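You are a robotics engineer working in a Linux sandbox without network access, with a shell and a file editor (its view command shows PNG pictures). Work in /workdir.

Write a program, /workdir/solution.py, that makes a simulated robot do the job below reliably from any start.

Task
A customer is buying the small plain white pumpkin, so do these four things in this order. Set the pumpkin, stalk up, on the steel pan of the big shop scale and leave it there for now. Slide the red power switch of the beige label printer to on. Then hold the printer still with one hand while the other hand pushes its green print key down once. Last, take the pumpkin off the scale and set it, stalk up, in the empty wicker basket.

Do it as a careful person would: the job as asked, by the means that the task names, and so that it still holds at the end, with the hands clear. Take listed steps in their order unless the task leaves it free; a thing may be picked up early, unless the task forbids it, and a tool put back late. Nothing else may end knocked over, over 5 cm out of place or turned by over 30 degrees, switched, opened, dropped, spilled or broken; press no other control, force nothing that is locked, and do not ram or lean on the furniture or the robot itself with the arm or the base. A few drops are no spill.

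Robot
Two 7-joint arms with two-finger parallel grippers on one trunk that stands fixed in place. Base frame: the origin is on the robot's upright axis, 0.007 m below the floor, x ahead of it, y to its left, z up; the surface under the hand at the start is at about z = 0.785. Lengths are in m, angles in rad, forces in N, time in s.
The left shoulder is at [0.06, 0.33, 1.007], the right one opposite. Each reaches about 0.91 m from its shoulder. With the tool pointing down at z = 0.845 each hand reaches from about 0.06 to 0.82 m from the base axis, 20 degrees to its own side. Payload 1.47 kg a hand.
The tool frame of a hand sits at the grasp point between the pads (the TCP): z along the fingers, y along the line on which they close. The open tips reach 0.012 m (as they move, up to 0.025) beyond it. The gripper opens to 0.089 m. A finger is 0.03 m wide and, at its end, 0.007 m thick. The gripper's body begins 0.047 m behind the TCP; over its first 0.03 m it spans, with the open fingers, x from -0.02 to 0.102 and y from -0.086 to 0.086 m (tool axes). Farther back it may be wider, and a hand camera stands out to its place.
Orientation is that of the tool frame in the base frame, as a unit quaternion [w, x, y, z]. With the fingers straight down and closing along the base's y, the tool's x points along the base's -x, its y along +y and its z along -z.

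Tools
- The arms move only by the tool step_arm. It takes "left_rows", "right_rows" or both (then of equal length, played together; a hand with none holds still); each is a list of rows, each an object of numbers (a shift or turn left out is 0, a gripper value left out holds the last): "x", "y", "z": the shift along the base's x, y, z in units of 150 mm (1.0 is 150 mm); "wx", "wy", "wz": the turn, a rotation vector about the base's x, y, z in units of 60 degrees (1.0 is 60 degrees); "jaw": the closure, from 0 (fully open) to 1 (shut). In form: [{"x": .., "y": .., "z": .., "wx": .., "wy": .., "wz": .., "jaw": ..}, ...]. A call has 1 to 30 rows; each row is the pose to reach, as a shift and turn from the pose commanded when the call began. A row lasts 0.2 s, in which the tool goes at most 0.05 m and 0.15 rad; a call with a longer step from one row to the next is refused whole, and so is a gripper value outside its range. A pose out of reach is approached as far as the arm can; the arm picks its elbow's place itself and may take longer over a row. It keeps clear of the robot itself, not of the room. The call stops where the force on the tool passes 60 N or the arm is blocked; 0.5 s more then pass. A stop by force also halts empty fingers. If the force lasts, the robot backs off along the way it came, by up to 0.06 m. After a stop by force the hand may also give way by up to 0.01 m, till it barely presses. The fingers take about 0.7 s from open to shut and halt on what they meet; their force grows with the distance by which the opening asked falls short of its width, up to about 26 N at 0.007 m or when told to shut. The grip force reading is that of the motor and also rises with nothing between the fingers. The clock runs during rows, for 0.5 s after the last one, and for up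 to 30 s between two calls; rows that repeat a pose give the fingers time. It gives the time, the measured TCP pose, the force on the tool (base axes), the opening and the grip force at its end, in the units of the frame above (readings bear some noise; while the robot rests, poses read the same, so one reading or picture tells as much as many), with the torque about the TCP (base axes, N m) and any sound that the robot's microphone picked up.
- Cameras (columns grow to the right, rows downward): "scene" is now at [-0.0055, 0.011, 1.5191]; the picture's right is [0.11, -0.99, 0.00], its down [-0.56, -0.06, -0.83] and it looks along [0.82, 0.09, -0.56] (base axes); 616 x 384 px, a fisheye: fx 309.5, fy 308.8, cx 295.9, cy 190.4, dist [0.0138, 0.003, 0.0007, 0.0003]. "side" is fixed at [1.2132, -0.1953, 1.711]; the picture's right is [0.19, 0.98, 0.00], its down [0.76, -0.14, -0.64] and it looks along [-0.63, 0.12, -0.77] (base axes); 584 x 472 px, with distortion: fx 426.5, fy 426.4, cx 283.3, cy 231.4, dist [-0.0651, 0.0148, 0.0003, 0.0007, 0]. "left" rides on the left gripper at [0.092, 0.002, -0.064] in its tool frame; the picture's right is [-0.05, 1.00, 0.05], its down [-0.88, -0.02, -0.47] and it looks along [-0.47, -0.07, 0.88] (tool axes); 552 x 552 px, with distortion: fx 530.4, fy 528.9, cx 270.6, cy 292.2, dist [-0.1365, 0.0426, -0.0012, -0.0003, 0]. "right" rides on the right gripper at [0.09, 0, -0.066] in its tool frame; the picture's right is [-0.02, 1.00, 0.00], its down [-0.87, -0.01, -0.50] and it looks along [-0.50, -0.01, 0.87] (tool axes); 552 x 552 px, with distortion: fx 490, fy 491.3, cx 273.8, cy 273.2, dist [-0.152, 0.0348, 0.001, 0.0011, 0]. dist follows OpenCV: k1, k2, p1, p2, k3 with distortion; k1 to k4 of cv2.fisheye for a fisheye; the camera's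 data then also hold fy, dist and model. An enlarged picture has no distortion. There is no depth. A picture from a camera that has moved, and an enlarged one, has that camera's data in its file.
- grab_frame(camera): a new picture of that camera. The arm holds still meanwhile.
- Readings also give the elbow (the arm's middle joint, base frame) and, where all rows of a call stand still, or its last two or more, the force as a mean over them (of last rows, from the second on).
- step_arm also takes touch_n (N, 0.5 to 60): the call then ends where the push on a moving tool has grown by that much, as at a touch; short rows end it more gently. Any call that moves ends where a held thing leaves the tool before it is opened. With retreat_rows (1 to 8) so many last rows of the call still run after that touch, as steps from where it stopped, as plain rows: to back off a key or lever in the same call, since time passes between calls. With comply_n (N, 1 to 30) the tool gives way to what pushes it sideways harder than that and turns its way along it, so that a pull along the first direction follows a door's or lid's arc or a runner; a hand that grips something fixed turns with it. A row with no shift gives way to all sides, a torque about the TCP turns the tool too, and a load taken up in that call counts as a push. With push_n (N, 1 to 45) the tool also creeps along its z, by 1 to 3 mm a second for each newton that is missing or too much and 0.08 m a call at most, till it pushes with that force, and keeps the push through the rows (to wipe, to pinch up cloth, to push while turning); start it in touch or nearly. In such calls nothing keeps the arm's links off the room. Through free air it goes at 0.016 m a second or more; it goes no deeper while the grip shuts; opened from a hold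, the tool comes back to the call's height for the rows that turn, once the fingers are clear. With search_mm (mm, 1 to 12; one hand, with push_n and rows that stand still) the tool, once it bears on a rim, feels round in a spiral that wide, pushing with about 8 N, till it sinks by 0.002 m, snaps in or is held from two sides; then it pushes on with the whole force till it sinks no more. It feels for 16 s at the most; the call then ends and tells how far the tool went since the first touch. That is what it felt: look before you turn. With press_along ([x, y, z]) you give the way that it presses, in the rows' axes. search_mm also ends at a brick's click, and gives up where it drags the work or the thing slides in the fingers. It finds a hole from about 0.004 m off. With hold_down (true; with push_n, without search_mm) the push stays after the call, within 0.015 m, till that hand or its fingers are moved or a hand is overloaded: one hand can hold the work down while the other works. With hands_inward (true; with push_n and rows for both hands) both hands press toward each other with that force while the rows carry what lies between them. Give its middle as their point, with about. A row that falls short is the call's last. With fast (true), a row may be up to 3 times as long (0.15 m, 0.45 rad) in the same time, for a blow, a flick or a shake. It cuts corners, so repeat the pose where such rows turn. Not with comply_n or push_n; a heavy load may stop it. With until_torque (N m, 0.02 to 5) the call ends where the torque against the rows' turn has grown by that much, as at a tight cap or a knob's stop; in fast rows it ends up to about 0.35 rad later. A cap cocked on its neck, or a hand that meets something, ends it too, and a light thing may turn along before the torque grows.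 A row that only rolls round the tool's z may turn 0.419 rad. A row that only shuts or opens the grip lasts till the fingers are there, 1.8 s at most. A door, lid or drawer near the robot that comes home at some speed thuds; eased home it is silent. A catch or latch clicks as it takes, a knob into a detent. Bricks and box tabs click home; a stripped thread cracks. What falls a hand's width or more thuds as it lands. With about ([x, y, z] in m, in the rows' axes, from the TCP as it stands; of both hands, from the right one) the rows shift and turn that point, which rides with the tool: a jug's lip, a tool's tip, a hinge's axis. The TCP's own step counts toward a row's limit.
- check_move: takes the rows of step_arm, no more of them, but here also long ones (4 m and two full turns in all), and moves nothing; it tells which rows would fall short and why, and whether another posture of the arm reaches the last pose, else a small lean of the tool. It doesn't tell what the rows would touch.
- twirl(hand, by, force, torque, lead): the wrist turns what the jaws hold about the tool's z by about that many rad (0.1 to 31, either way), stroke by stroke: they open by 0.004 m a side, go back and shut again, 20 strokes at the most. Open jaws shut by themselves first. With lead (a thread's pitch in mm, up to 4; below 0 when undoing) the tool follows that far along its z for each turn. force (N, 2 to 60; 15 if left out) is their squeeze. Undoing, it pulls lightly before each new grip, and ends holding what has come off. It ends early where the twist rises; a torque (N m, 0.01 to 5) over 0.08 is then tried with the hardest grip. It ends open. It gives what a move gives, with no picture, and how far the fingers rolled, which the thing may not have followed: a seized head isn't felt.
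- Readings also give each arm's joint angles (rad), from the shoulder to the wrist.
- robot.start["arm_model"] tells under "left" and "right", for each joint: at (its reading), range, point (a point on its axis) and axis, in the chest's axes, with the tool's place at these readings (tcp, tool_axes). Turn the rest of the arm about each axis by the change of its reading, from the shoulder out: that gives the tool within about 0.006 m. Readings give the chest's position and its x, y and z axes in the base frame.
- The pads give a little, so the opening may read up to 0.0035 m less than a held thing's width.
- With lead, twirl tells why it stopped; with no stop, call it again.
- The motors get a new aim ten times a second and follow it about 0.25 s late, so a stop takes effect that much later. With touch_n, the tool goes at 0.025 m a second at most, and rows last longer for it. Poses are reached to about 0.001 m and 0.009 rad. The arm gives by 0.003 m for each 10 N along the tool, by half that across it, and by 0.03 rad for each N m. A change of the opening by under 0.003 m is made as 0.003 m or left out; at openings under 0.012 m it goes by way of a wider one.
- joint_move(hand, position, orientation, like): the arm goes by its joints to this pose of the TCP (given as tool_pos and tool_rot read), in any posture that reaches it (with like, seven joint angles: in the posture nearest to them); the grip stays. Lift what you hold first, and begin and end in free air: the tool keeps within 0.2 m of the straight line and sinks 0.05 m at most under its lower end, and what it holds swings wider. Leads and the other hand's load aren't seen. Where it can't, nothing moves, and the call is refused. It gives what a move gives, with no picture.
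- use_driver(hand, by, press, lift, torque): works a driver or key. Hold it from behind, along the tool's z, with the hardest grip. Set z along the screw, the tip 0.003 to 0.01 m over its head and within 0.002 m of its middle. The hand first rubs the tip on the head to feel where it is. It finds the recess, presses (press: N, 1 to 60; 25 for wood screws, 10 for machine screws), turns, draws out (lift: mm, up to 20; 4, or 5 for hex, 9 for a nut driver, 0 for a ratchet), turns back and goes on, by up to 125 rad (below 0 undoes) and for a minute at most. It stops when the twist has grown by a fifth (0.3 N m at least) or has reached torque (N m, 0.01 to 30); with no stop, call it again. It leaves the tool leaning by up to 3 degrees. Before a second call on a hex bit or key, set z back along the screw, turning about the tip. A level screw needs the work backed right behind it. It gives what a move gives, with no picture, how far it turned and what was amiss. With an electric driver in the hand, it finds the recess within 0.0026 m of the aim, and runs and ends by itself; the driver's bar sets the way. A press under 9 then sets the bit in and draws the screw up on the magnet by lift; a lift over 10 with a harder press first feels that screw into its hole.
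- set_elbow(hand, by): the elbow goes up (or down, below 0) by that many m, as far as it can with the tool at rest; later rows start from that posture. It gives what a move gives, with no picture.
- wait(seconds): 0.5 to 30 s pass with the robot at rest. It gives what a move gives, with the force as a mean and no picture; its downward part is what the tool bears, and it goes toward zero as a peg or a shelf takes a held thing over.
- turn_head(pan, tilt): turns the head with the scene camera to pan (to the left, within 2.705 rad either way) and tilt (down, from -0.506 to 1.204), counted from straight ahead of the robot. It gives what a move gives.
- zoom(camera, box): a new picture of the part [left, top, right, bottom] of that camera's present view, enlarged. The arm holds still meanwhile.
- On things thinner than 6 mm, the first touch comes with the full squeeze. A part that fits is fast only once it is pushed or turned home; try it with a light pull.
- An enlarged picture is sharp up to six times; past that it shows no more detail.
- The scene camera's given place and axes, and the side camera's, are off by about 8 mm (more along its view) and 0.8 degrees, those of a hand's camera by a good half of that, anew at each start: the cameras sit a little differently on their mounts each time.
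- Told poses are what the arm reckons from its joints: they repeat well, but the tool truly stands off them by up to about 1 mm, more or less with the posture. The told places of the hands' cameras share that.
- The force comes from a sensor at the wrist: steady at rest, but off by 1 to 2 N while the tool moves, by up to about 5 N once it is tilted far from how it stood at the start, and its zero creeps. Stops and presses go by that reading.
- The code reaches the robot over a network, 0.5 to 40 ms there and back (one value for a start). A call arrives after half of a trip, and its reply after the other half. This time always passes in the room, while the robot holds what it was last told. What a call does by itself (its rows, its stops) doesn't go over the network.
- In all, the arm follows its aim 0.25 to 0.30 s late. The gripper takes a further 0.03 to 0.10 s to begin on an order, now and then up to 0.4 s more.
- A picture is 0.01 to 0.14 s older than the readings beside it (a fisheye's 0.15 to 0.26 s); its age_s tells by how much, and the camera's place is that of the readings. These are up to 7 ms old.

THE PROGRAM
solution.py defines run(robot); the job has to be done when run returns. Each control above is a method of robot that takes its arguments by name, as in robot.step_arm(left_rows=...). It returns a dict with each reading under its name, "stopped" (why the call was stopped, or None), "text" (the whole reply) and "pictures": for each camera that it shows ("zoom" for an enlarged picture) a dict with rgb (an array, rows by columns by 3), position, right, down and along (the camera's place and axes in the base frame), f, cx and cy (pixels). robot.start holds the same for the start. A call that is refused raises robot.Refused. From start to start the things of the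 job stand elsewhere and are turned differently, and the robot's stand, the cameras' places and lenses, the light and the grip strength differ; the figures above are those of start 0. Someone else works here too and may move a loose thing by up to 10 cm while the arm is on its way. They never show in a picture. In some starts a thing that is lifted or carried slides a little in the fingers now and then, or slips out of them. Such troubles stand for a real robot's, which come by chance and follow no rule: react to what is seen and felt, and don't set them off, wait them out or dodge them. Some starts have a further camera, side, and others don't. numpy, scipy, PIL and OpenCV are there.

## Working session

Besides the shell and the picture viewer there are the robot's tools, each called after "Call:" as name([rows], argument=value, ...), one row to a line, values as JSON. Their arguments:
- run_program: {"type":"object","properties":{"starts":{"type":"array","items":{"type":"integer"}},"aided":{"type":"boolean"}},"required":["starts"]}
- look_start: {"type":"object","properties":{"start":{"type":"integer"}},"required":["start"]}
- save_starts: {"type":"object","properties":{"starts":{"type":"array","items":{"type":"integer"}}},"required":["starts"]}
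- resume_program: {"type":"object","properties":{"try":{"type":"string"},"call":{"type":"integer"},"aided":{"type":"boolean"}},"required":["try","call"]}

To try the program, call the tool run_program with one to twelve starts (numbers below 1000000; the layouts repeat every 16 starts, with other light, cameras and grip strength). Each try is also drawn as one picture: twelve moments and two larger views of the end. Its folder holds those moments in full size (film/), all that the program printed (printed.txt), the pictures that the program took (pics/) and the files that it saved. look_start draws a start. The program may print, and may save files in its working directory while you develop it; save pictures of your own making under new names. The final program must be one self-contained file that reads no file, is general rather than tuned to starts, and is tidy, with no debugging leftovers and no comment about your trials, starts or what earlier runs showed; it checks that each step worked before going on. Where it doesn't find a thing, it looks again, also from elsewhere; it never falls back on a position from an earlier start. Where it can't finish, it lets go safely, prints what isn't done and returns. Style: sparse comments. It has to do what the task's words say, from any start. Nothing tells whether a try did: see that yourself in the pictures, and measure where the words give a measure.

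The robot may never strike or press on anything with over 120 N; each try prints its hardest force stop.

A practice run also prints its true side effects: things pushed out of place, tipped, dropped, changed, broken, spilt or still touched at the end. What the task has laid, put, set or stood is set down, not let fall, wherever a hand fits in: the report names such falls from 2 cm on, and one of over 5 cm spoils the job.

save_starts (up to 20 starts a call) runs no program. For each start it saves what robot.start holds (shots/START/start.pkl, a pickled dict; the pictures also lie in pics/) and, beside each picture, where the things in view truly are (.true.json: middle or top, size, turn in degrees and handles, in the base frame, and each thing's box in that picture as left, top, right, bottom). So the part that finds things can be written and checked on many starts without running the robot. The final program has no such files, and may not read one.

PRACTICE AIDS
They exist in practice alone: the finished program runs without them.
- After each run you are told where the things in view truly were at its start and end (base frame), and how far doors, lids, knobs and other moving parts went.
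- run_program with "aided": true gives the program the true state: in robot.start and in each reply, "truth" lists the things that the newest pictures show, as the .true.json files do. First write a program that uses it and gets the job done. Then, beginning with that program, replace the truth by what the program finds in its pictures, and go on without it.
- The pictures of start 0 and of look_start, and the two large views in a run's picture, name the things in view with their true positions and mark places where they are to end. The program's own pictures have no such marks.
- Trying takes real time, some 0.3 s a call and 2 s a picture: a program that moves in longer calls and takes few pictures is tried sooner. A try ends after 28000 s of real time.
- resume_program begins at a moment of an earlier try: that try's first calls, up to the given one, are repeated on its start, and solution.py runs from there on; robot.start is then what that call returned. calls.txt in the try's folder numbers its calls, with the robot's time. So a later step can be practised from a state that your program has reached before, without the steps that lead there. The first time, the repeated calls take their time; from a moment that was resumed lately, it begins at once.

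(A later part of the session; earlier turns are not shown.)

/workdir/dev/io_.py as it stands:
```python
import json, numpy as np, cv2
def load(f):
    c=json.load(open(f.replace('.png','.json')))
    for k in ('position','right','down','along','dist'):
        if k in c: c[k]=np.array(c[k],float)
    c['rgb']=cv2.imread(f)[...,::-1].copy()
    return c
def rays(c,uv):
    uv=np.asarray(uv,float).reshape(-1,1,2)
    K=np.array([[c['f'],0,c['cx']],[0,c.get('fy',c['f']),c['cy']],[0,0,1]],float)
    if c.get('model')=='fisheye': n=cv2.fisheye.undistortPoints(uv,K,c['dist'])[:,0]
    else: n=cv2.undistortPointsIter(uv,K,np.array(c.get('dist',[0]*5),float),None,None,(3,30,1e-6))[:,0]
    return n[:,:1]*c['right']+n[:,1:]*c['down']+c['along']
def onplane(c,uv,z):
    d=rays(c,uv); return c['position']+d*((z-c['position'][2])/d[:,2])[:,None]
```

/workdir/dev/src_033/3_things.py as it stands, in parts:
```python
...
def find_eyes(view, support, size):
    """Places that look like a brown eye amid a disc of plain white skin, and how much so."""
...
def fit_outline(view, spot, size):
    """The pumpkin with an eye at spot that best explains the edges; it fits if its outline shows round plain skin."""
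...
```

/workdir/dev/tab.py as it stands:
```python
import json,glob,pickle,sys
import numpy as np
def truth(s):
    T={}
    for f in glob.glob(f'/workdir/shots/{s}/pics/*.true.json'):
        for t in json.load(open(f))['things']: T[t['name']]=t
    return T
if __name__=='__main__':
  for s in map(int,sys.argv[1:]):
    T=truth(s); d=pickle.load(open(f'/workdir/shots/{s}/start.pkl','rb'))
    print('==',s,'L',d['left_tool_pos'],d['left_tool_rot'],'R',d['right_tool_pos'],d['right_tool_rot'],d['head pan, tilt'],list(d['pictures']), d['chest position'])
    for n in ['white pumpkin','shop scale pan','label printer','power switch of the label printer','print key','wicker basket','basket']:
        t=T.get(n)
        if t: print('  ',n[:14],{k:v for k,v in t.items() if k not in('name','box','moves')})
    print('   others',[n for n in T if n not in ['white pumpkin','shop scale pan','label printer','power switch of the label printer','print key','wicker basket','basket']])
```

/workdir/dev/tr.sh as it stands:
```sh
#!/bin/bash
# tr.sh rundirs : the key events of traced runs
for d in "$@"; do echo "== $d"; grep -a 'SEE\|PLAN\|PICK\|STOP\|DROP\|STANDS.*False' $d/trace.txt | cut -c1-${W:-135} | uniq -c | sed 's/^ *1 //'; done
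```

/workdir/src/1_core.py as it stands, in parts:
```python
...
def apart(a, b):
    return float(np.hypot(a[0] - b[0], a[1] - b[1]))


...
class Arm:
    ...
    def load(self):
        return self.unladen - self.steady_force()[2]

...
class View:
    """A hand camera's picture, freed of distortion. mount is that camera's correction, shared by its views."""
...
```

Call:
run_program(starts=[53,269441,882779,489852,815261,262750,682111,1000,2001,3002,4003,5004])

```text
start 53: the program ran to its end; ended at 393 s after 253 calls; force stops 0; side effects: none; picture: runs/035_start53/film.png
truly, at the start (base frame, m): white pumpkin middle [0.57, -0.172, 0.748], turned 150.0 degrees; shop scale pan top [0.845, -0.082, 0.817], turned -85.0 degrees; power switch of the label printer middle [0.403, -0.035, 0.798], slid to -0.0 (shut 0.0, open 0.015); label printer middle [0.351, -0.062, 0.754], turned 163.0 degrees; print key middle [0.336, -0.014, 0.797], slid to -0.0 (shut 0.0, open 0.004); basket top [0.338, 0.381, 0.727], turned -90.0 degrees; lid of the label printer middle [0.336, -0.109, 0.794], turned to -0.0 degrees (shut 0.0, open 105.0); rubber stamp middle [0.528, 0.29, 0.756], turned -61.0 degrees; wicker basket middle [0.338, 0.381, 0.775], turned -90.0 degrees; ink pad middle [0.536, 0.152, 0.726], turned -85.0 degrees; lid of the ink pad middle [0.603, 0.158, 0.721], turned to 180.0 degrees (shut 0.0, open 180.0); order card middle [0.577, 0.015, 0.719], turned -96.0 degrees; sponge middle [0.649, 0.349, 0.734]
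truly, at the end (base frame, m): white pumpkin middle [0.336, 0.381, 0.756], turned 137.0 degrees; shop scale pan top [0.845, -0.082, 0.817], turned -85.0 degrees; power switch of the label printer middle [0.388, -0.029, 0.798], slid to 0.015 (shut 0.0, open 0.015); label printer middle [0.35, -0.061, 0.754], turned 164.0 degrees; print key middle [0.334, -0.013, 0.797], slid to -0.0 (shut 0.0, open 0.004); basket top [0.338, 0.381, 0.727], turned -90.0 degrees; lid middle [0.578, 0.689, 0.819], turned -78.0 degrees
truly, parts that move: power switch of the label printer slides from 0 (shut) to 15 (open) mm: -0 at the start, -0 to 15 on the way, 15 at the end; print key slides from 0 (shut) to 4 (open) mm: -0 at the start, -0 to 3.7 on the way, -0 at the end; lid of the label printer turns from 0 (shut) to 105 (open) degrees: -0 at the start, -0 to -0 on the way, -0 at the end; lid of the ink pad turns from 0 (shut) to 180 (open) degrees: 180 at the start, 180 to 180 on the way, 180 at the end; shop scale tare button slides from 0 (shut) to 2 (open) mm: -0 at the start, -0 to -0 on the way, -0 at the end
Done.

start 269441: the program ran to its end; ended at 467 s after 277 calls; force stops 0; side effects: none; picture: runs/035_start269441/film.png
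truly, at the start (base frame, m): white pumpkin middle [0.515, -0.358, 0.741], turned -121.0 degrees; shop scale pan top [0.84, -0.03, 0.81], turned -84.0 degrees; power switch of the label printer middle [0.432, 0.083, 0.791], slid to -0.0 (shut 0.0, open 0.015); label printer middle [0.375, 0.1, 0.747], turned 119.0 degrees; print key middle [0.398, 0.145, 0.79], slid to -0.0 (shut 0.0, open 0.004); basket top [0.334, 0.401, 0.719], turned -84.0 degrees; lid of the label printer middle [0.332, 0.076, 0.787], turned to -0.0 degrees (shut 0.0, open 105.0); wicker basket middle [0.334, 0.401, 0.768], turned -84.0 degrees; rubber stamp middle [0.51, 0.363, 0.748], turned -56.0 degrees; ink pad middle [0.572, 0.242, 0.718], turned -79.0 degrees; shop scale tare button middle [0.693, -0.102, 0.772], slid to -0.0 (shut 0.0, open 0.002); order card middle [0.571, 0.065, 0.712], turned -95.0 degrees; lid of the ink pad middle [0.639, 0.255, 0.713], turned to 180.0 degrees (shut 0.0, open 180.0)
truly, at the end (base frame, m): white pumpkin middle [0.334, 0.401, 0.749], turned -30.0 degrees; shop scale pan top [0.84, -0.03, 0.81], turned -84.0 degrees; power switch of the label printer middle [0.425, 0.097, 0.791], slid to 0.015 (shut 0.0, open 0.015); label printer middle [0.375, 0.101, 0.747], turned 119.0 degrees; print key middle [0.398, 0.146, 0.79], slid to -0.0 (shut 0.0, open 0.004); basket top [0.334, 0.402, 0.719], turned -84.0 degrees; flask cup middle [0.589, -0.533, 0.929], turned 104.0 degrees; lid middle [0.584, 0.715, 0.811], turned -31.0 degrees; vacuum flask middle [0.589, -0.533, 0.83], turned 104.0 degrees
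truly, parts that move: power switch of the label printer slides from 0 (shut) to 15 (open) mm: -0 at the start, -0 to 15 on the way, 15 at the end; print key slides from 0 (shut) to 4 (open) mm: -0 at the start, -0 to 3.8 on the way, -0 at the end; lid of the label printer turns from 0 (shut) to 105 (open) degrees: -0 at the start, -0 to -0 on the way, -0 at the end; shop scale tare button slides from 0 (shut) to 2 (open) mm: -0 at the start, -0 to -0 on the way, -0 at the end; lid of the ink pad turns from 0 (shut) to 180 (open) degrees: 180 at the start, 180 to 180 on the way, 180 at the end
Done.

start 882779: the program ran to its end; ended at 409 s after 260 calls; force stops 0; side effects: none; picture: runs/035_start882779/film.png
truly, at the start (base frame, m): white pumpkin middle [0.317, -0.251, 0.776], turned 125.0 degrees; shop scale pan top [0.825, -0.246, 0.848], turned -97.0 degrees; power switch of the label printer middle [0.363, 0.05, 0.828], slid to -0.0 (shut 0.0, open 0.016); label printer middle [0.412, 0.012, 0.782], turned -82.0 degrees; print key middle [0.373, -0.023, 0.827], slid to -0.0 (shut 0.0, open 0.004); basket top [0.434, 0.288, 0.753], turned -97.0 degrees; lid of the label printer middle [0.462, 0.02, 0.823], turned to -0.0 degrees (shut 0.0, open 105.0); wicker basket middle [0.434, 0.288, 0.804], turned -97.0 degrees; rubber stamp middle [0.587, 0.176, 0.784], turned -65.0 degrees
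truly, at the end (base frame, m): white pumpkin middle [0.431, 0.287, 0.784], turned 159.0 degrees; shop scale pan top [0.825, -0.246, 0.848], turned -97.0 degrees; power switch of the label printer middle [0.364, 0.032, 0.828], slid to 0.0156 (shut 0.0, open 0.016); label printer middle [0.412, 0.01, 0.782], turned -81.0 degrees; print key middle [0.373, -0.025, 0.827], slid to -0.0 (shut 0.0, open 0.004); acorn squash middle [0.409, 0.621, 0.794], turned -52.0 degrees; funnel middle [0.438, -0.49, 0.806], turned -83.0 degrees
truly, parts that move: power switch of the label printer slides from 0 (shut) to 16 (open) mm: -0 at the start, -0 to 15.6 on the way, 15.6 at the end; print key slides from 0 (shut) to 4 (open) mm: -0 at the start, -0 to 3.9 on the way, -0 at the end; lid of the label printer turns from 0 (shut) to 105 (open) degrees: -0 at the start, -0 to -0 on the way, -0 at the end; shop scale tare button slides from 0 (shut) to 2 (open) mm: -0 at the start, -0 to -0 on the way, -0 at the end; lid of the ink pad turns from 0 (shut) to 180 (open) degrees: 180 at the start, 180 to 180 on the way, 180 at the end
Done.

start 489852: the program ran to its end; ended at 484 s after 295 calls; force stops 0; side effects: none; picture: runs/035_start489852/film.png
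truly, at the start (base frame, m): white pumpkin middle [0.497, -0.185, 0.74], turned -99.0 degrees; shop scale pan top [0.833, -0.112, 0.809], turned -84.0 degrees; power switch of the label printer middle [0.298, 0.005, 0.79], slid to 0.0 (shut 0.0, open 0.015); label printer middle [0.355, -0.01, 0.746], turned -60.0 degrees; print key middle [0.333, -0.056, 0.789], slid to -0.0 (shut 0.0, open 0.004); basket top [0.349, 0.305, 0.718], turned -84.0 degrees; lid of the label printer middle [0.398, 0.014, 0.785], turned to -0.0 degrees (shut 0.0, open 105.0); wicker basket middle [0.349, 0.305, 0.767], turned -84.0 degrees; rubber stamp middle [0.528, 0.212, 0.747], turned -19.0 degrees; ink pad middle [0.588, 0.113, 0.717], turned -116.0 degrees; sponge middle [0.637, 0.319, 0.726]; lid of the ink pad middle [0.65, 0.084, 0.712], turned to 180.0 degrees (shut 0.0, open 180.0); enamel mug middle [0.581, 0.436, 0.748], turned 17.0 degrees; order card middle [0.563, -0.018, 0.711], turned -95.0 degrees; full label roll middle [0.725, 0.152, 0.739], turned -87.0 degrees
truly, at the end (base frame, m): white pumpkin middle [0.328, 0.304, 0.747], turned -39.0 degrees; shop scale pan top [0.833, -0.112, 0.809], turned -84.0 degrees; power switch of the label printer middle [0.307, -0.012, 0.79], slid to 0.015 (shut 0.0, open 0.015); label printer middle [0.357, -0.013, 0.746], turned -59.0 degrees; print key middle [0.335, -0.059, 0.789], slid to -0.0 (shut 0.0, open 0.004); basket top [0.349, 0.304, 0.718], turned -84.0 degrees; lid middle [0.585, 0.648, 0.81], turned -140.0 degrees
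truly, parts that move: power switch of the label printer slides from 0 (shut) to 15 (open) mm: 0 at the start, 0 to 15 on the way, 15 at the end; print key slides from 0 (shut) to 4 (open) mm: -0 at the start, -0 to 3.8 on the way, -0 at the end; lid of the label printer turns from 0 (shut) to 105 (open) degrees: -0 at the start, -0 to -0 on the way, -0 at the end; lid of the ink pad turns from 0 (shut) to 180 (open) degrees: 180 at the start, 180 to 180 on the way, 180 at the end; shop scale tare button slides from 0 (shut) to 2 (open) mm: -0 at the start, -0 to -0 on the way, -0 at the end
Done.

start 815261: the program ran to its end; ended at 1876 s after 962 calls; force stops 0; side effects: none; picture: runs/035_start815261/film.png
truly, at the start (base frame, m): white pumpkin middle [0.35, -0.344, 0.744], turned 169.0 degrees; shop scale pan top [0.81, -0.154, 0.813], turned -86.0 degrees; power switch of the label printer middle [0.369, -0.124, 0.794], slid to -0.0 (shut 0.0, open 0.015); label printer middle [0.317, -0.094, 0.75], turned 105.0 degrees; print key middle [0.35, -0.056, 0.793], slid to -0.0 (shut 0.0, open 0.004); basket top [0.347, 0.282, 0.722], turned -86.0 degrees; wicker basket middle [0.347, 0.282, 0.771], turned -86.0 degrees; lid of the label printer middle [0.27, -0.107, 0.79], turned to -0.0 degrees (shut 0.0, open 105.0); rubber stamp middle [0.511, 0.203, 0.751], turned -54.0 degrees; ink pad middle [0.584, 0.115, 0.722], turned -57.0 degrees; lid middle [0.508, -0.528, 0.814], turned -136.0 degrees; order card middle [0.545, -0.048, 0.715], turned -97.0 degrees; sponge middle [0.596, 0.251, 0.73]; lid of the ink pad middle [0.641, 0.152, 0.717], turned to 180.0 degrees (shut 0.0, open 180.0)
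truly, at the end (base frame, m): white pumpkin middle [0.342, 0.278, 0.752], turned 171.0 degrees; shop scale pan top [0.81, -0.154, 0.813], turned -86.0 degrees; power switch of the label printer middle [0.366, -0.11, 0.794], slid to 0.015 (shut 0.0, open 0.015); label printer middle [0.318, -0.095, 0.75], turned 105.0 degrees; print key middle [0.351, -0.057, 0.793], slid to -0.0 (shut 0.0, open 0.004); basket top [0.347, 0.282, 0.722], turned -86.0 degrees; lid middle [0.508, -0.528, 0.814], turned -136.0 degrees; seed tub middle [0.508, -0.528, 0.765], turned -136.0 degrees
truly, parts that move: power switch of the label printer slides from 0 (shut) to 15 (open) mm: -0 at the start, -0 to 15 on the way, 15 at the end; print key slides from 0 (shut) to 4 (open) mm: -0 at the start, -0 to 3.7 on the way, -0 at the end; lid of the label printer turns from 0 (shut) to 105 (open) degrees: -0 at the start, -0 to -0 on the way, -0 at the end; lid of the ink pad turns from 0 (shut) to 180 (open) degrees: 180 at the start, 180 to 180 on the way, 180 at the end; shop scale tare button slides from 0 (shut) to 2 (open) mm: -0 at the start, -0 to -0 on the way, -0 at the end; seed scale tare button slides from 0 (shut) to 2 (open) mm: -0 at the start, -0 to -0 on the way, -0 at the end
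Held up: the pumpkin is not to be found.
Held up: the pumpkin is not to be found.
Held up: the pumpkin is not to be found.
Done.

start 262750: the program ran to its end; ended at 539 s after 327 calls; force stops 0; side effects: none; picture: runs/035_start262750/film.png
truly, at the start (base frame, m): white pumpkin middle [0.506, -0.326, 0.822], turned 84.0 degrees; shop scale pan top [0.797, -0.26, 0.898], turned -95.0 degrees; power switch of the label printer middle [0.339, -0.156, 0.876], slid to 0.0 (shut 0.0, open 0.017); label printer middle [0.275, -0.143, 0.828], turned 123.0 degrees; print key middle [0.296, -0.092, 0.875], slid to -0.0 (shut 0.0, open 0.004); basket top [0.359, 0.291, 0.797], turned -95.0 degrees; lid of the label printer middle [0.229, -0.173, 0.872], turned to -0.0 degrees (shut 0.0, open 105.0); flask cup middle [0.514, -0.513, 1.029], turned 91.0 degrees; wicker basket middle [0.359, 0.291, 0.851], turned -95.0 degrees; ink pad middle [0.54, 0.038, 0.796], turned -59.0 degrees; rubber stamp middle [0.53, 0.172, 0.83], turned -52.0 degrees; order card middle [0.524, -0.102, 0.789], turned -106.0 degrees; onion squash middle [0.316, -0.507, 0.857], turned -107.0 degrees; vacuum flask middle [0.514, -0.513, 0.92], turned 91.0 degrees
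truly, at the end (base frame, m): white pumpkin middle [0.383, 0.284, 0.83], turned -142.0 degrees; shop scale pan top [0.797, -0.26, 0.898], turned -95.0 degrees; power switch of the label printer middle [0.33, -0.143, 0.876], slid to 0.0146 (shut 0.0, open 0.017); label printer middle [0.274, -0.142, 0.828], turned 123.0 degrees; print key middle [0.295, -0.09, 0.875], slid to -0.0 (shut 0.0, open 0.004); basket top [0.359, 0.291, 0.797], turned -95.0 degrees; flask cup middle [0.514, -0.513, 1.029], turned 91.0 degrees; vacuum flask middle [0.514, -0.513, 0.92], turned 91.0 degrees; onion squash middle [0.316, -0.507, 0.857], turned -107.0 degrees
truly, parts that move: power switch of the label printer slides from 0 (shut) to 17 (open) mm: 0 at the start, 0 to 14.6 on the way, 14.6 at the end; print key slides from 0 (shut) to 4 (open) mm: -0 at the start, -0 to 4.1 on the way, -0 at the end; lid of the label printer turns from 0 (shut) to 105 (open) degrees: -0 at the start, -0 to -0 on the way, -0 at the end; shop scale tare button slides from 0 (shut) to 2 (open) mm: -0 at the start, -0 to -0 on the way, -0 at the end; lid of the ink pad turns from 0 (shut) to 180 (open) degrees: 180 at the start, 180 to 180 on the way, 180 at the end
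Done.

start 682111: the program ran to its end; ended at 427 s after 261 calls; force stops 0; side effects: none; picture: runs/035_start682111/film.png
truly, at the start (base frame, m): white pumpkin middle [0.349, -0.253, 0.824], turned 23.0 degrees; shop scale pan top [0.819, -0.215, 0.9], turned -92.0 degrees; power switch of the label printer middle [0.439, 0.026, 0.878], slid to 0.0 (shut 0.0, open 0.017); label printer middle [0.401, -0.027, 0.83], turned -171.0 degrees; print key middle [0.363, 0.014, 0.877], slid to -0.0 (shut 0.0, open 0.004); basket top [0.355, 0.313, 0.799], turned -92.0 degrees; lid of the label printer middle [0.409, -0.08, 0.874], turned to -0.0 degrees (shut 0.0, open 105.0); wicker basket middle [0.355, 0.313, 0.853], turned -92.0 degrees; rubber stamp middle [0.528, 0.209, 0.832], turned -60.0 degrees; ink pad middle [0.595, 0.122, 0.798], turned -142.0 degrees; order card middle [0.539, -0.071, 0.792], turned -103.0 degrees; lid of the ink pad middle [0.641, 0.063, 0.793], turned to 180.0 degrees (shut 0.0, open 180.0)
truly, at the end (base frame, m): white pumpkin middle [0.38, 0.309, 0.832], turned -141.0 degrees; shop scale pan top [0.819, -0.215, 0.9], turned -92.0 degrees; power switch of the label printer middle [0.421, 0.024, 0.878], slid to 0.0166 (shut 0.0, open 0.017); label printer middle [0.399, -0.027, 0.83], turned -170.0 degrees; print key middle [0.361, 0.013, 0.877], slid to -0.0 (shut 0.0, open 0.004); basket top [0.355, 0.313, 0.799], turned -92.0 degrees; flask cup middle [0.556, -0.56, 1.031], turned -104.0 degrees; vacuum flask middle [0.556, -0.56, 0.922], turned -104.0 degrees; lid middle [0.59, 0.653, 0.901], turned -94.0 degrees
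truly, parts that move: power switch of the label printer slides from 0 (shut) to 17 (open) mm: 0 at the start, 0 to 16.6 on the way, 16.6 at the end; print key slides from 0 (shut) to 4 (open) mm: -0 at the start, -0 to 4.1 on the way, -0 at the end; lid of the label printer turns from 0 (shut) to 105 (open) degrees: -0 at the start, -0 to -0 on the way, -0 at the end; lid of the ink pad turns from 0 (shut) to 180 (open) degrees: 180 at the start, 180 to 180 on the way, 180 at the end; shop scale tare button slides from 0 (shut) to 2 (open) mm: -0 at the start, -0 to -0 on the way, -0 at the end
Done.

start 1000: the program ran to its end; ended at 428 s after 258 calls; force stops 0; side effects: none; picture: runs/035_start1000/film.png
truly, at the start (base frame, m): white pumpkin middle [0.325, -0.16, 0.755], turned -4.0 degrees; shop scale pan top [0.825, -0.07, 0.825], turned -84.0 degrees; power switch of the label printer middle [0.363, -0.007, 0.805], slid to 0.0 (shut 0.0, open 0.015); label printer middle [0.319, 0.035, 0.761], turned 91.0 degrees; print key middle [0.361, 0.065, 0.804], slid to -0.0 (shut 0.0, open 0.004); basket top [0.329, 0.312, 0.733], turned 96.0 degrees; wicker basket middle [0.329, 0.312, 0.782], turned 96.0 degrees; rubber stamp middle [0.521, 0.267, 0.762], turned -26.0 degrees; lid of the label printer middle [0.269, 0.034, 0.801], turned to -0.0 degrees (shut 0.0, open 105.0); ink pad middle [0.542, 0.162, 0.732], turned -86.0 degrees; sponge middle [0.546, 0.357, 0.741]; lid of the ink pad middle [0.611, 0.167, 0.727], turned to 180.0 degrees (shut 0.0, open 180.0); onion squash middle [0.517, -0.369, 0.787], turned -41.0 degrees; order card middle [0.552, 0.026, 0.725], turned -95.0 degrees
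truly, at the end (base frame, m): white pumpkin middle [0.33, 0.314, 0.763], turned -33.0 degrees; shop scale pan top [0.825, -0.07, 0.825], turned -84.0 degrees; power switch of the label printer middle [0.362, 0.009, 0.805], slid to 0.0152 (shut 0.0, open 0.015); label printer middle [0.319, 0.035, 0.761], turned 91.0 degrees; print key middle [0.361, 0.065, 0.804], slid to -0.0 (shut 0.0, open 0.004); basket top [0.329, 0.312, 0.733], turned 96.0 degrees; lid middle [0.581, 0.715, 0.826], turned -82.0 degrees
truly, parts that move: power switch of the label printer slides from 0 (shut) to 15 (open) mm: 0 at the start, 0 to 15.2 on the way, 15.2 at the end; print key slides from 0 (shut) to 4 (open) mm: -0 at the start, -0 to 3.8 on the way, -0 at the end; lid of the label printer turns from 0 (shut) to 105 (open) degrees: -0 at the start, -0 to -0 on the way, -0 at the end; lid of the ink pad turns from 0 (shut) to 180 (open) degrees: 180 at the start, 180 to 180 on the way, 180 at the end; shop scale tare button slides from 0 (shut) to 2 (open) mm: -0 at the start, -0 to -0 on the way, -0 at the end
Done.

start 2001: the program ran to its end; ended at 463 s after 286 calls; force stops 0; side effects: none; picture: runs/035_start2001/film.png
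truly, at the start (base frame, m): white pumpkin middle [0.515, -0.358, 0.741], turned -121.0 degrees; shop scale pan top [0.84, -0.03, 0.81], turned -84.0 degrees; power switch of the label printer middle [0.432, 0.083, 0.791], slid to -0.0 (shut 0.0, open 0.015); label printer middle [0.375, 0.1, 0.747], turned 119.0 degrees; print key middle [0.398, 0.145, 0.79], slid to -0.0 (shut 0.0, open 0.004); basket top [0.334, 0.401, 0.719], turned -84.0 degrees; lid of the label printer middle [0.332, 0.076, 0.787], turned to -0.0 degrees (shut 0.0, open 105.0); rubber stamp middle [0.51, 0.363, 0.748], turned -56.0 degrees; ink pad middle [0.572, 0.242, 0.718], turned -79.0 degrees; wicker basket middle [0.334, 0.401, 0.768], turned -84.0 degrees; lid of the ink pad middle [0.639, 0.255, 0.713], turned to 180.0 degrees (shut 0.0, open 180.0); sponge middle [0.62, 0.399, 0.727]; order card middle [0.571, 0.065, 0.712], turned -95.0 degrees; shop scale tare button middle [0.693, -0.102, 0.772], slid to -0.0 (shut 0.0, open 0.002); enamel mug middle [0.607, 0.513, 0.749], turned -26.0 degrees; full label roll middle [0.776, 0.203, 0.74], turned -54.0 degrees
truly, at the end (base frame, m): white pumpkin middle [0.331, 0.402, 0.749], turned -37.0 degrees; shop scale pan top [0.84, -0.03, 0.81], turned -84.0 degrees; power switch of the label printer middle [0.425, 0.097, 0.791], slid to 0.015 (shut 0.0, open 0.015); label printer middle [0.375, 0.1, 0.747], turned 119.0 degrees; print key middle [0.398, 0.145, 0.79], slid to -0.0 (shut 0.0, open 0.004); basket top [0.334, 0.402, 0.719], turned -84.0 degrees; flask cup middle [0.589, -0.533, 0.929], turned 104.0 degrees; lid middle [0.584, 0.715, 0.811], turned -31.0 degrees; vacuum flask middle [0.589, -0.533, 0.83], turned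 104.0 degrees
truly, parts that move: power switch of the label printer slides from 0 (shut) to 15 (open) mm: -0 at the start, -0 to 15 on the way, 15 at the end; print key slides from 0 (shut) to 4 (open) mm: -0 at the start, -0 to 3.8 on the way, -0 at the end; lid of the label printer turns from 0 (shut) to 105 (open) degrees: -0 at the start, -0 to -0 on the way, -0 at the end; lid of the ink pad turns from 0 (shut) to 180 (open) degrees: 180 at the start, 180 to 180 on the way, 180 at the end; shop scale tare button slides from 0 (shut) to 2 (open) mm: -0 at the start, -0 to -0 on the way, -0 at the end
Done.

start 3002: the program ran to its end; ended at 439 s after 257 calls; force stops 0; side effects: none; picture: runs/035_start3002/film.png
truly, at the start (base frame, m): white pumpkin middle [0.485, -0.306, 0.728], turned -55.0 degrees; shop scale pan top [0.831, -0.132, 0.796], turned -86.0 degrees; power switch of the label printer middle [0.359, -0.1, 0.777], slid to 0.0 (shut 0.0, open 0.015); label printer middle [0.41, -0.129, 0.733], turned -75.0 degrees; print key middle [0.377, -0.167, 0.776], slid to -0.0 (shut 0.0, open 0.004); basket top [0.369, 0.297, 0.706], turned -86.0 degrees; lid of the label printer middle [0.457, -0.117, 0.773], turned to -0.0 degrees (shut 0.0, open 105.0); ink pad middle [0.562, 0.097, 0.705], turned -119.0 degrees; rubber stamp middle [0.53, 0.267, 0.735], turned -71.0 degrees; wicker basket middle [0.369, 0.297, 0.754], turned -86.0 degrees; lid of the ink pad middle [0.621, 0.065, 0.7], turned to 180.0 degrees (shut 0.0, open 180.0); order card middle [0.568, -0.029, 0.699], turned -97.0 degrees; full label roll middle [0.7, 0.112, 0.727], turned -62.0 degrees; sponge middle [0.627, 0.261, 0.714]; enamel mug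 middle [0.592, 0.393, 0.736], turned -41.0 degrees
truly, at the end (base frame, m): white pumpkin middle [0.368, 0.297, 0.735], turned -40.0 degrees; shop scale pan top [0.831, -0.132, 0.796], turned -86.0 degrees; power switch of the label printer middle [0.363, -0.114, 0.777], slid to 0.0149 (shut 0.0, open 0.015); label printer middle [0.41, -0.129, 0.734], turned -75.0 degrees; print key middle [0.377, -0.167, 0.776], slid to -0.0 (shut 0.0, open 0.004); basket top [0.369, 0.297, 0.706], turned -86.0 degrees; onion squash middle [0.39, 0.616, 0.759], turned 114.0 degrees; lid middle [0.561, 0.625, 0.797], turned -52.0 degrees
truly, parts that move: power switch of the label printer slides from 0 (shut) to 15 (open) mm: 0 at the start, 0 to 14.9 on the way, 14.9 at the end; print key slides from 0 (shut) to 4 (open) mm: -0 at the start, -0 to 3.7 on the way, -0 at the end; lid of the label printer turns from 0 (shut) to 105 (open) degrees: -0 at the start, -0 to -0 on the way, -0 at the end; lid of the ink pad turns from 0 (shut) to 180 (open) degrees: 180 at the start, 180 to 180 on the way, 180 at the end; shop scale tare button slides from 0 (shut) to 2 (open) mm: -0 at the start, -0 to -0 on the way, -0 at the end
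Done.

start 4003: the program ran to its end; ended at 457 s after 267 calls; force stops 0; side effects: none; picture: runs/035_start4003/film.png
truly, at the start (base frame, m): white pumpkin middle [0.333, -0.283, 0.744], turned -2.0 degrees; shop scale pan top [0.789, -0.222, 0.813], turned -92.0 degrees; power switch of the label printer middle [0.286, -0.118, 0.794], slid to -0.0 (shut 0.0, open 0.015); label printer middle [0.329, -0.16, 0.749], turned -89.0 degrees; print key middle [0.288, -0.189, 0.793], slid to -0.0 (shut 0.0, open 0.004); basket top [0.351, 0.297, 0.721], turned 88.0 degrees; lid of the label printer middle [0.379, -0.159, 0.79], turned to -0.0 degrees (shut 0.0, open 105.0); ink pad middle [0.526, 0.044, 0.721], turned -135.0 degrees; lid of the ink pad middle [0.574, -0.005, 0.716], turned to 179.9 degrees (shut 0.0, open 180.0); order card middle [0.533, -0.09, 0.714], turned -103.0 degrees; rubber stamp middle [0.538, 0.16, 0.751], turned -79.0 degrees; full label roll middle [0.662, 0.034, 0.742], turned -110.0 degrees; shop scale tare button middle [0.632, -0.273, 0.775], slid to -0.0 (shut 0.0, open 0.002); sponge middle [0.623, 0.202, 0.729]
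truly, at the end (base frame, m): white pumpkin middle [0.352, 0.297, 0.751], turned -134.0 degrees; shop scale pan top [0.789, -0.222, 0.813], turned -92.0 degrees; power switch of the label printer middle [0.286, -0.135, 0.794], slid to 0.0152 (shut 0.0, open 0.015); label printer middle [0.329, -0.161, 0.749], turned -88.0 degrees; print key middle [0.288, -0.191, 0.793], slid to -0.0 (shut 0.0, open 0.004); basket top [0.351, 0.297, 0.721], turned 88.0 degrees; lid middle [0.561, 0.597, 0.815], turned -95.0 degrees
truly, parts that move: power switch of the label printer slides from 0 (shut) to 15 (open) mm: -0 at the start, -0 to 15.2 on the way, 15.2 at the end; print key slides from 0 (shut) to 4 (open) mm: -0 at the start, -0 to 3.8 on the way, -0 at the end; lid of the label printer turns from 0 (shut) to 105 (open) degrees: -0 at the start, -0 to -0 on the way, -0 at the end; lid of the ink pad turns from 0 (shut) to 180 (open) degrees: 179.9 at the start, 179.9 to 179.9 on the way, 179.9 at the end; shop scale tare button slides from 0 (shut) to 2 (open) mm: -0 at the start, -0 to -0 on the way, -0 at the end
Done.

start 5004: the program ran to its end; ended at 446 s after 268 calls; force stops 0; side effects: none; picture: runs/035_start5004/film.png
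truly, at the start (base frame, m): white pumpkin middle [0.497, -0.185, 0.74], turned -99.0 degrees; shop scale pan top [0.833, -0.112, 0.809], turned -84.0 degrees; power switch of the label printer middle [0.298, 0.005, 0.79], slid to 0.0 (shut 0.0, open 0.015); label printer middle [0.355, -0.01, 0.746], turned -60.0 degrees; print key middle [0.333, -0.056, 0.789], slid to -0.0 (shut 0.0, open 0.004); basket top [0.349, 0.305, 0.718], turned -84.0 degrees; lid of the label printer middle [0.398, 0.014, 0.785], turned to -0.0 degrees (shut 0.0, open 105.0); onion squash middle [0.547, -0.434, 0.766], turned -11.0 degrees; wicker basket middle [0.349, 0.305, 0.767], turned -84.0 degrees; shop scale tare button middle [0.686, -0.184, 0.771], slid to -0.0 (shut 0.0, open 0.002); rubber stamp middle [0.528, 0.212, 0.747], turned -19.0 degrees; order card middle [0.563, -0.018, 0.711], turned -95.0 degrees
truly, at the end (base frame, m): white pumpkin middle [0.349, 0.308, 0.747], turned -9.0 degrees; shop scale pan top [0.833, -0.112, 0.809], turned -84.0 degrees; power switch of the label printer middle [0.305, -0.008, 0.79], slid to 0.015 (shut 0.0, open 0.015); label printer middle [0.355, -0.01, 0.746], turned -60.0 degrees; print key middle [0.333, -0.056, 0.789], slid to -0.0 (shut 0.0, open 0.004); basket top [0.349, 0.305, 0.718], turned -84.0 degrees; lid middle [0.585, 0.648, 0.81], turned -139.0 degrees
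truly, parts that move: power switch of the label printer slides from 0 (shut) to 15 (open) mm: 0 at the start, 0 to 15 on the way, 15 at the end; print key slides from 0 (shut) to 4 (open) mm: -0 at the start, -0 to 3.8 on the way, -0 at the end; lid of the label printer turns from 0 (shut) to 105 (open) degrees: -0 at the start, -0 to -0 on the way, -0 at the end; shop scale tare button slides from 0 (shut) to 2 (open) mm: -0 at the start, -0 to -0 on the way, -0 at the end; lid of the ink pad turns from 0 (shut) to 180 (open) degrees: 180 at the start, 180 to 180 on the way, 180 at the end
Done.
```

```bash
cd /workdir; cat runs/035*/mem.txt | tr '\n' ';'; echo; W=130 dev/tr.sh runs/035_start815261 | grep -v 'SEE printer' | head -30; grep -a 'push_home<work\|SEE printer' runs/035_start262750/trace.txt | sed 's/push_home<work_printer//' | cut -c1-120 | head -24
```

```text
peak MB 299 cpu 33;peak MB 297 cpu 31;peak MB 297 cpu 33;peak MB 300 cpu 32;peak MB 297 cpu 34;peak MB 292 cpu 37;peak MB 296 cpu 36;peak MB 297 cpu 33;peak MB 296 cpu 31;peak MB 298 cpu 29;peak MB 400 cpu 542;peak MB 299 cpu 35;
== runs/035_start815261
SEE pumpkin [ 0.3514 -0.3418  0.7148] t0 yaw 168 size 0.941 fit 0.99
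PLAN right lean -10 tilt 14 grasp [ 0.3493 -0.3429  0.7375] side 1 to [ 0.7707 -0.1529  0.835 ] endtilt 14 top 0.880
PICK True lean -10 tilt 14 side 1 size 0.941 w/s 0.0855 off(tool) [  2.3  -1.6 -10.4] grip 28.1
SEE pumpkin None
SEE pumpkin [ 0.5508 -0.1716  0.7657] t49 yaw 46 size 0.941 fit 0.46
SEE pumpkin None
SEE pumpkin [ 0.7705 -0.1559  0.8085] t0 yaw 80 size 0.941 fit 0.90
SEE pumpkin [ 0.7704 -0.1565  0.8154] t167 yaw 107 size 0.941 fit 0.45
      3 SEE pumpkin None
SEE pumpkin [ 0.5048 -0.547   0.7383] t152 yaw -115 size 0.941 fit 0.63
SEE pumpkin [ 0.51   -0.5266  0.7672] t51 yaw 98 size 0.941 fit 0.65
SEE pumpkin [ 0.5082 -0.5287  0.7638] t136 yaw -112 size 0.941 fit 0.57
      3 SEE pumpkin None
SEE pumpkin [ 0.5055 -0.5241  0.7597] t155 yaw 108 size 0.941 fit 0.49
SEE pumpkin [ 0.5072 -0.5309  0.7703] t26 yaw -21 size 0.941 fit 0.51
      4 SEE pumpkin None
SEE pumpkin [ 0.3581 -0.7259  0.796 ] t29 yaw 106 size 0.941 fit 0.46
SEE pumpkin [ 0.4117 -0.7709  0.7018] t50 yaw 156 size 0.941 fit 0.48
      2 SEE pumpkin None
SEE pumpkin [0.8085 0.5173 0.8027] t149 yaw 92 size 0.941 fit 0.46
SEE pumpkin [0.8349 0.4882 0.8214] t118 yaw 98 size 0.941 fit 0.46
      2 SEE pumpkin None
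SEE pumpkin [0.3309 0.6186 0.7936] t132 yaw 32 size 0.941 fit 0.46
SEE pumpkin [0.408  0.6158 0.8242] t80 yaw 117 size 0.941 fit 0.48
SEE pumpkin [0.4958 0.6241 0.8129] t9 yaw 119 size 0.941 fit 0.46
SEE pumpkin [ 0.7713 -0.1556  0.811 ] t0 yaw 80 size 0.941 fit 0.75
PLAN right lean -10 tilt 14 grasp [ 0.7702 -0.1536  0.8336] side 1 to [ 0.7692 -0.1536  0.8344] endtilt 14 top 0.869
PICK True lean -10 tilt 14 side 1 size 0.941 w/s 0.0863 off(tool) [  2.4  -2.2 -13.7] grip 28.1
      2 SEE pumpkin None
SEE printer [ 0.2756 -0.1432  0.7891] yaw 123.4 size 1.032 fit 1.85 switch 0.03125000000000057
 299.6 r  5  p [ 0.35   -0.1733  0.8974] F [-0.1  0.   0.6] w 0.0 oF [ 0. -0.  0.] j3 0.7  
 300.3 r  1  p [ 0.3496 -0.1721  0.8981] F [ 1.9 -2.3  0.1] w 0.0 oF [0. 0. 1.] j3 0.7  
 301.1 r  1  p [ 0.3496 -0.172   0.8981] F [ 3.  -5.1  3. ] w 0.0 oF [ 0. -0.  0.] j3 0.7  
 301.9 r  1  p [ 0.3492 -0.1714  0.898 ] F [ 4.1 -7.5  4.3] w 0.0 oF [-1.  2.  1.] j3 0.7  
 302.7 r  1  p [ 0.3488 -0.1709  0.898 ] F [ 5.7 -9.4  5.9] w 0.0 oF [-2.  2. -0.] j3 0.7  
 303.4 r  1  p [ 0.3486 -0.1705  0.898 ] F [  7.2 -11.7   7.3] w 0.0 oF [-3.  3.  0.] j3 0.7  
 304.2 r  1  p [ 0.3475 -0.1692  0.8983] F [ 10.  -11.6   8.2] w 0.0 oF [-5.  6.  2.] j3 0.7  
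 305.0 l  1  p [ 0.2685 -0.0516  0.8764] F [-7.2  8.9  2.4] w 0.0 oF [ 10. -12.   8.] j3 0.9  
 305.8 r  1  p [ 0.3473 -0.1691  0.8983] F [ 10.  -16.4  10.5] w 0.0 oF [-7.  9.  2.] j3 0.7  
 306.5 l  1  p [ 0.2685 -0.0516  0.8764] F [-10.8  15.1   5.6] w 0.0 oF [ 10. -16.  10.] j3 0.9  
 307.3 r  1  p [ 0.3472 -0.1689  0.8983] F [ 11.6 -19.   11.8] w 0.0 oF [-10.  15.   5.] j3 0.7  
 308.1 l  1  p [ 0.2685 -0.0517  0.8765] F [-14.9  19.4   7. ] w 0.0 oF [ 12. -19.  12.] j3 0.9  
 308.9 r  1  p [ 0.3471 -0.1688  0.8984] F [ 13.  -23.8  13.4] w 0.0 oF [-15.  20.   7.] j3 0.7  
 309.6 l  1  p [ 0.2686 -0.0518  0.8766] F [-18.   24.6   9.7] w 0.0 oF [ 13. -24.  13.] j3 0.9  
 310.4 r  1  p [ 0.3471 -0.1687  0.8982] F [ 13.5 -26.5  17.3] w 0.0 oF [-18.  25.  10.] j3 0.7  
 311.2 l  1  p [ 0.2686 -0.0518  0.8766] F [-20.4  27.9  12. ] w 0.0 oF [ 14. -26.  17.] j3 0.9  
 312.0 r  1  p [ 0.346  -0.1676  0.8984] F [ 14.4 -28.   18.8] w 0.0 oF [-20.  28.  12.] j3 0.7  
 312.8 l  1  p [ 0.2686 -0.0519  0.8767] F [-23.2  32.5  15. ] w 0.0 oF [ 14. -28.  19.] j3 0.9  
 313.5 r  1  p [ 0.345  -0.166   0.8984] F [ 13.4 -28.7  21.5] w 0.0 oF [-23.  33.  15.] j3 0.7  
 314.3 l  1  p [ 0.2687 -0.052   0.8767] F [-25.3  35.   16.5] w 0.0 oF [ 13. -28.  21.] j3 0.9  
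 315.1 r  1  p [ 0.3439 -0.1642  0.8983] F [ 13.6 -28.6  23.3] w 0.0 oF [-26.  35.  16.] j3 0.7  
 315.9 l  1  p [ 0.2688 -0.0522  0.8767] F [-27.8  39.3  17.2] w 0.0 oF [ 13. -28.  23.] j3 0.9  
 316.6 r  1  p [ 0.3428 -0.1627  0.8984] F [ 11.5 -29.6  28.3] w 0.0 oF [-28.  39.  17.] j3 0.7  
```

```bash
cd /workdir && grep -a 'push_home<work\|SEE printer' runs/035_start262750/trace.txt | sed 's/push_home<work_printer//; s/w 0.0 //' | cut -c1-100 | sed -n '25,42p'; cd dev; python3 - <<'E'
from off import *
d='/workdir/runs/035_start815261'; L=pickle.load(open(d+'/log.pkl','rb')); ims=[]
for i,(n,p,r) in enumerate(L['looks']):
    if r['tag']=='search/look_down' and apart(p['position'],(.77,-.155))<.1 and p['position'][2]<1.15:
        v=View(p,L['mounts'][n=='left']); e,l=find_eyes(v,.8125,.941); k=np.argsort(-l)[:3]
        f=fit_outline(v,e[np.argmin(np.linalg.norm(e[:,:2]-(.770,-.152),axis=1))],.941)
        print(i,n,np.round(p['position'],3),np.round(l[k],1),np.round(e[k[0]],3),'fit %.2f t%d s%.3f'%(f.fit,np.degrees(f.tilt),f.size))
        if len(ims)<2: ims.append(v.rgb[...,::-1])
cv2.imwrite('m.png',np.hstack(ims))
E
```

```text
 317.4 l  1  p [ 0.2689 -0.0522  0.8767] F [-30.3  42.   18.7] oF [ 12. -30.  28.] j3 0.9  
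 318.2 r  1  p [ 0.3421 -0.1615  0.8985] F [ 10.4 -30.2  30.7] oF [-30.  42.  19.] j3 0.7  
 318.9 l  1  p [ 0.269  -0.0523  0.8767] F [-32.2  44.   21.2] oF [ 11. -30.  30.] j3 0.9  
 319.7 r  1  p [ 0.341  -0.1597  0.8983] F [  8.5 -31.8  33.7] oF [-32.  44.  22.] j3 0.7  
 320.5 r  1  p [ 0.3401 -0.1585  0.8984] F [  8.6 -31.8  35.8] oF [-32.  44.  21.] j3 0.7  
 321.3 r  1  p [ 0.3394 -0.1569  0.8983] F [  5.6 -33.6  41.1] oF [-32.  44.  21.] j3 0.7  
SEE printer [ 0.2748 -0.1422  0.7891] yaw 123.6 size 1.032 fit 1.86 switch 0.8750000000000012
SEE printer [ 0.2751 -0.1422  0.7891] yaw 123.6 size 1.034 fit 1.86 switch 0.8750000000000012
 398.9 l  5  p [ 0.3011 -0.0885  0.9086] F [0.3 0.1 0.9] oF [-2.  0. 14.] j3 1.4  
 399.7 l  1  p [ 0.3013 -0.0886  0.9067] F [0.4 0.3 1.2] oF [-2.  0. 14.] j3 1.4  
 400.4 l  1  p [ 0.3008 -0.0873  0.905 ] F [0.4 0.  1.1] oF [-2.  0. 14.] j3 1.4 heard: click 
 401.2 l  1  p [ 0.2999 -0.0893  0.9033] F [0.8 0.4 1.2] oF [-2.  0. 14.] j3 1.4  
 402.0 l  1  p [ 0.3001 -0.0892  0.9027] F [-1.2 -0.8  3.7] oF [-2.  0. 14.] j3 1.4  
 402.8 l  1  p [ 0.3007 -0.0888  0.9021] F [-2.4 -2.   6.7] oF [-2.  0. 14.] j3 1.4  
20 right [ 0.77  -0.154  1.083] [1.8 0.9 0.8] [ 0.771 -0.16   0.868] fit 0.20 t109 s0.913
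24 right [ 0.771 -0.156  1.078] [1.9 0.8 0.8] [ 0.772 -0.161  0.868] fit 0.20 t109 s0.902
69 right [ 0.769 -0.154  1.082] [2.1 1.3 0.9] [ 0.771 -0.16   0.868] fit 0.52 t169 s0.919
71 right [ 0.771 -0.154  1.082] [1.7 1.3 0.8] [ 0.771 -0.16   0.868] fit 0.28 t108 s0.881
74 right [ 0.769 -0.156  1.08 ] [1.8 1.3 0.8] [ 0.771 -0.16   0.868] fit 0.46 t166 s0.961
82 right [ 0.77  -0.156  1.081] [1.9 1.  0.8] [ 0.771 -0.161  0.868] fit 0.45 t165 s0.971
85 right [ 0.769 -0.16   1.068] [1.8 1.  0.8] [ 0.771 -0.16   0.868] fit 0.47 t166 s0.960
126 right [ 0.769 -0.157  1.082] [1.9 0.9 0.9] [ 0.771 -0.161  0.868] fit 0.46 t167 s0.927
128 right [ 0.77  -0.156  1.075] [1.9 1.1 0.8] [ 0.771 -0.161  0.868] fit 0.48 t165 s0.969
130 right [ 0.77  -0.156  1.079] [1.9 1.2 0.8] [ 0.771 -0.161  0.868] fit 0.52 t165 s0.966
178 right [ 0.771 -0.156  1.082] [1.8 1.1 0.8] [ 0.771 -0.161  0.868] fit 0.44 t164 s0.972
180 right [ 0.77  -0.155  1.074] [1.9 0.9 0.9] [ 0.771 -0.161  0.868] fit 0.74 t0 s0.932
182 right [ 0.771 -0.156  1.078] [1.7 1.  0.8] [ 0.771 -0.16   0.868] fit 0.44 t167 s0.948
```

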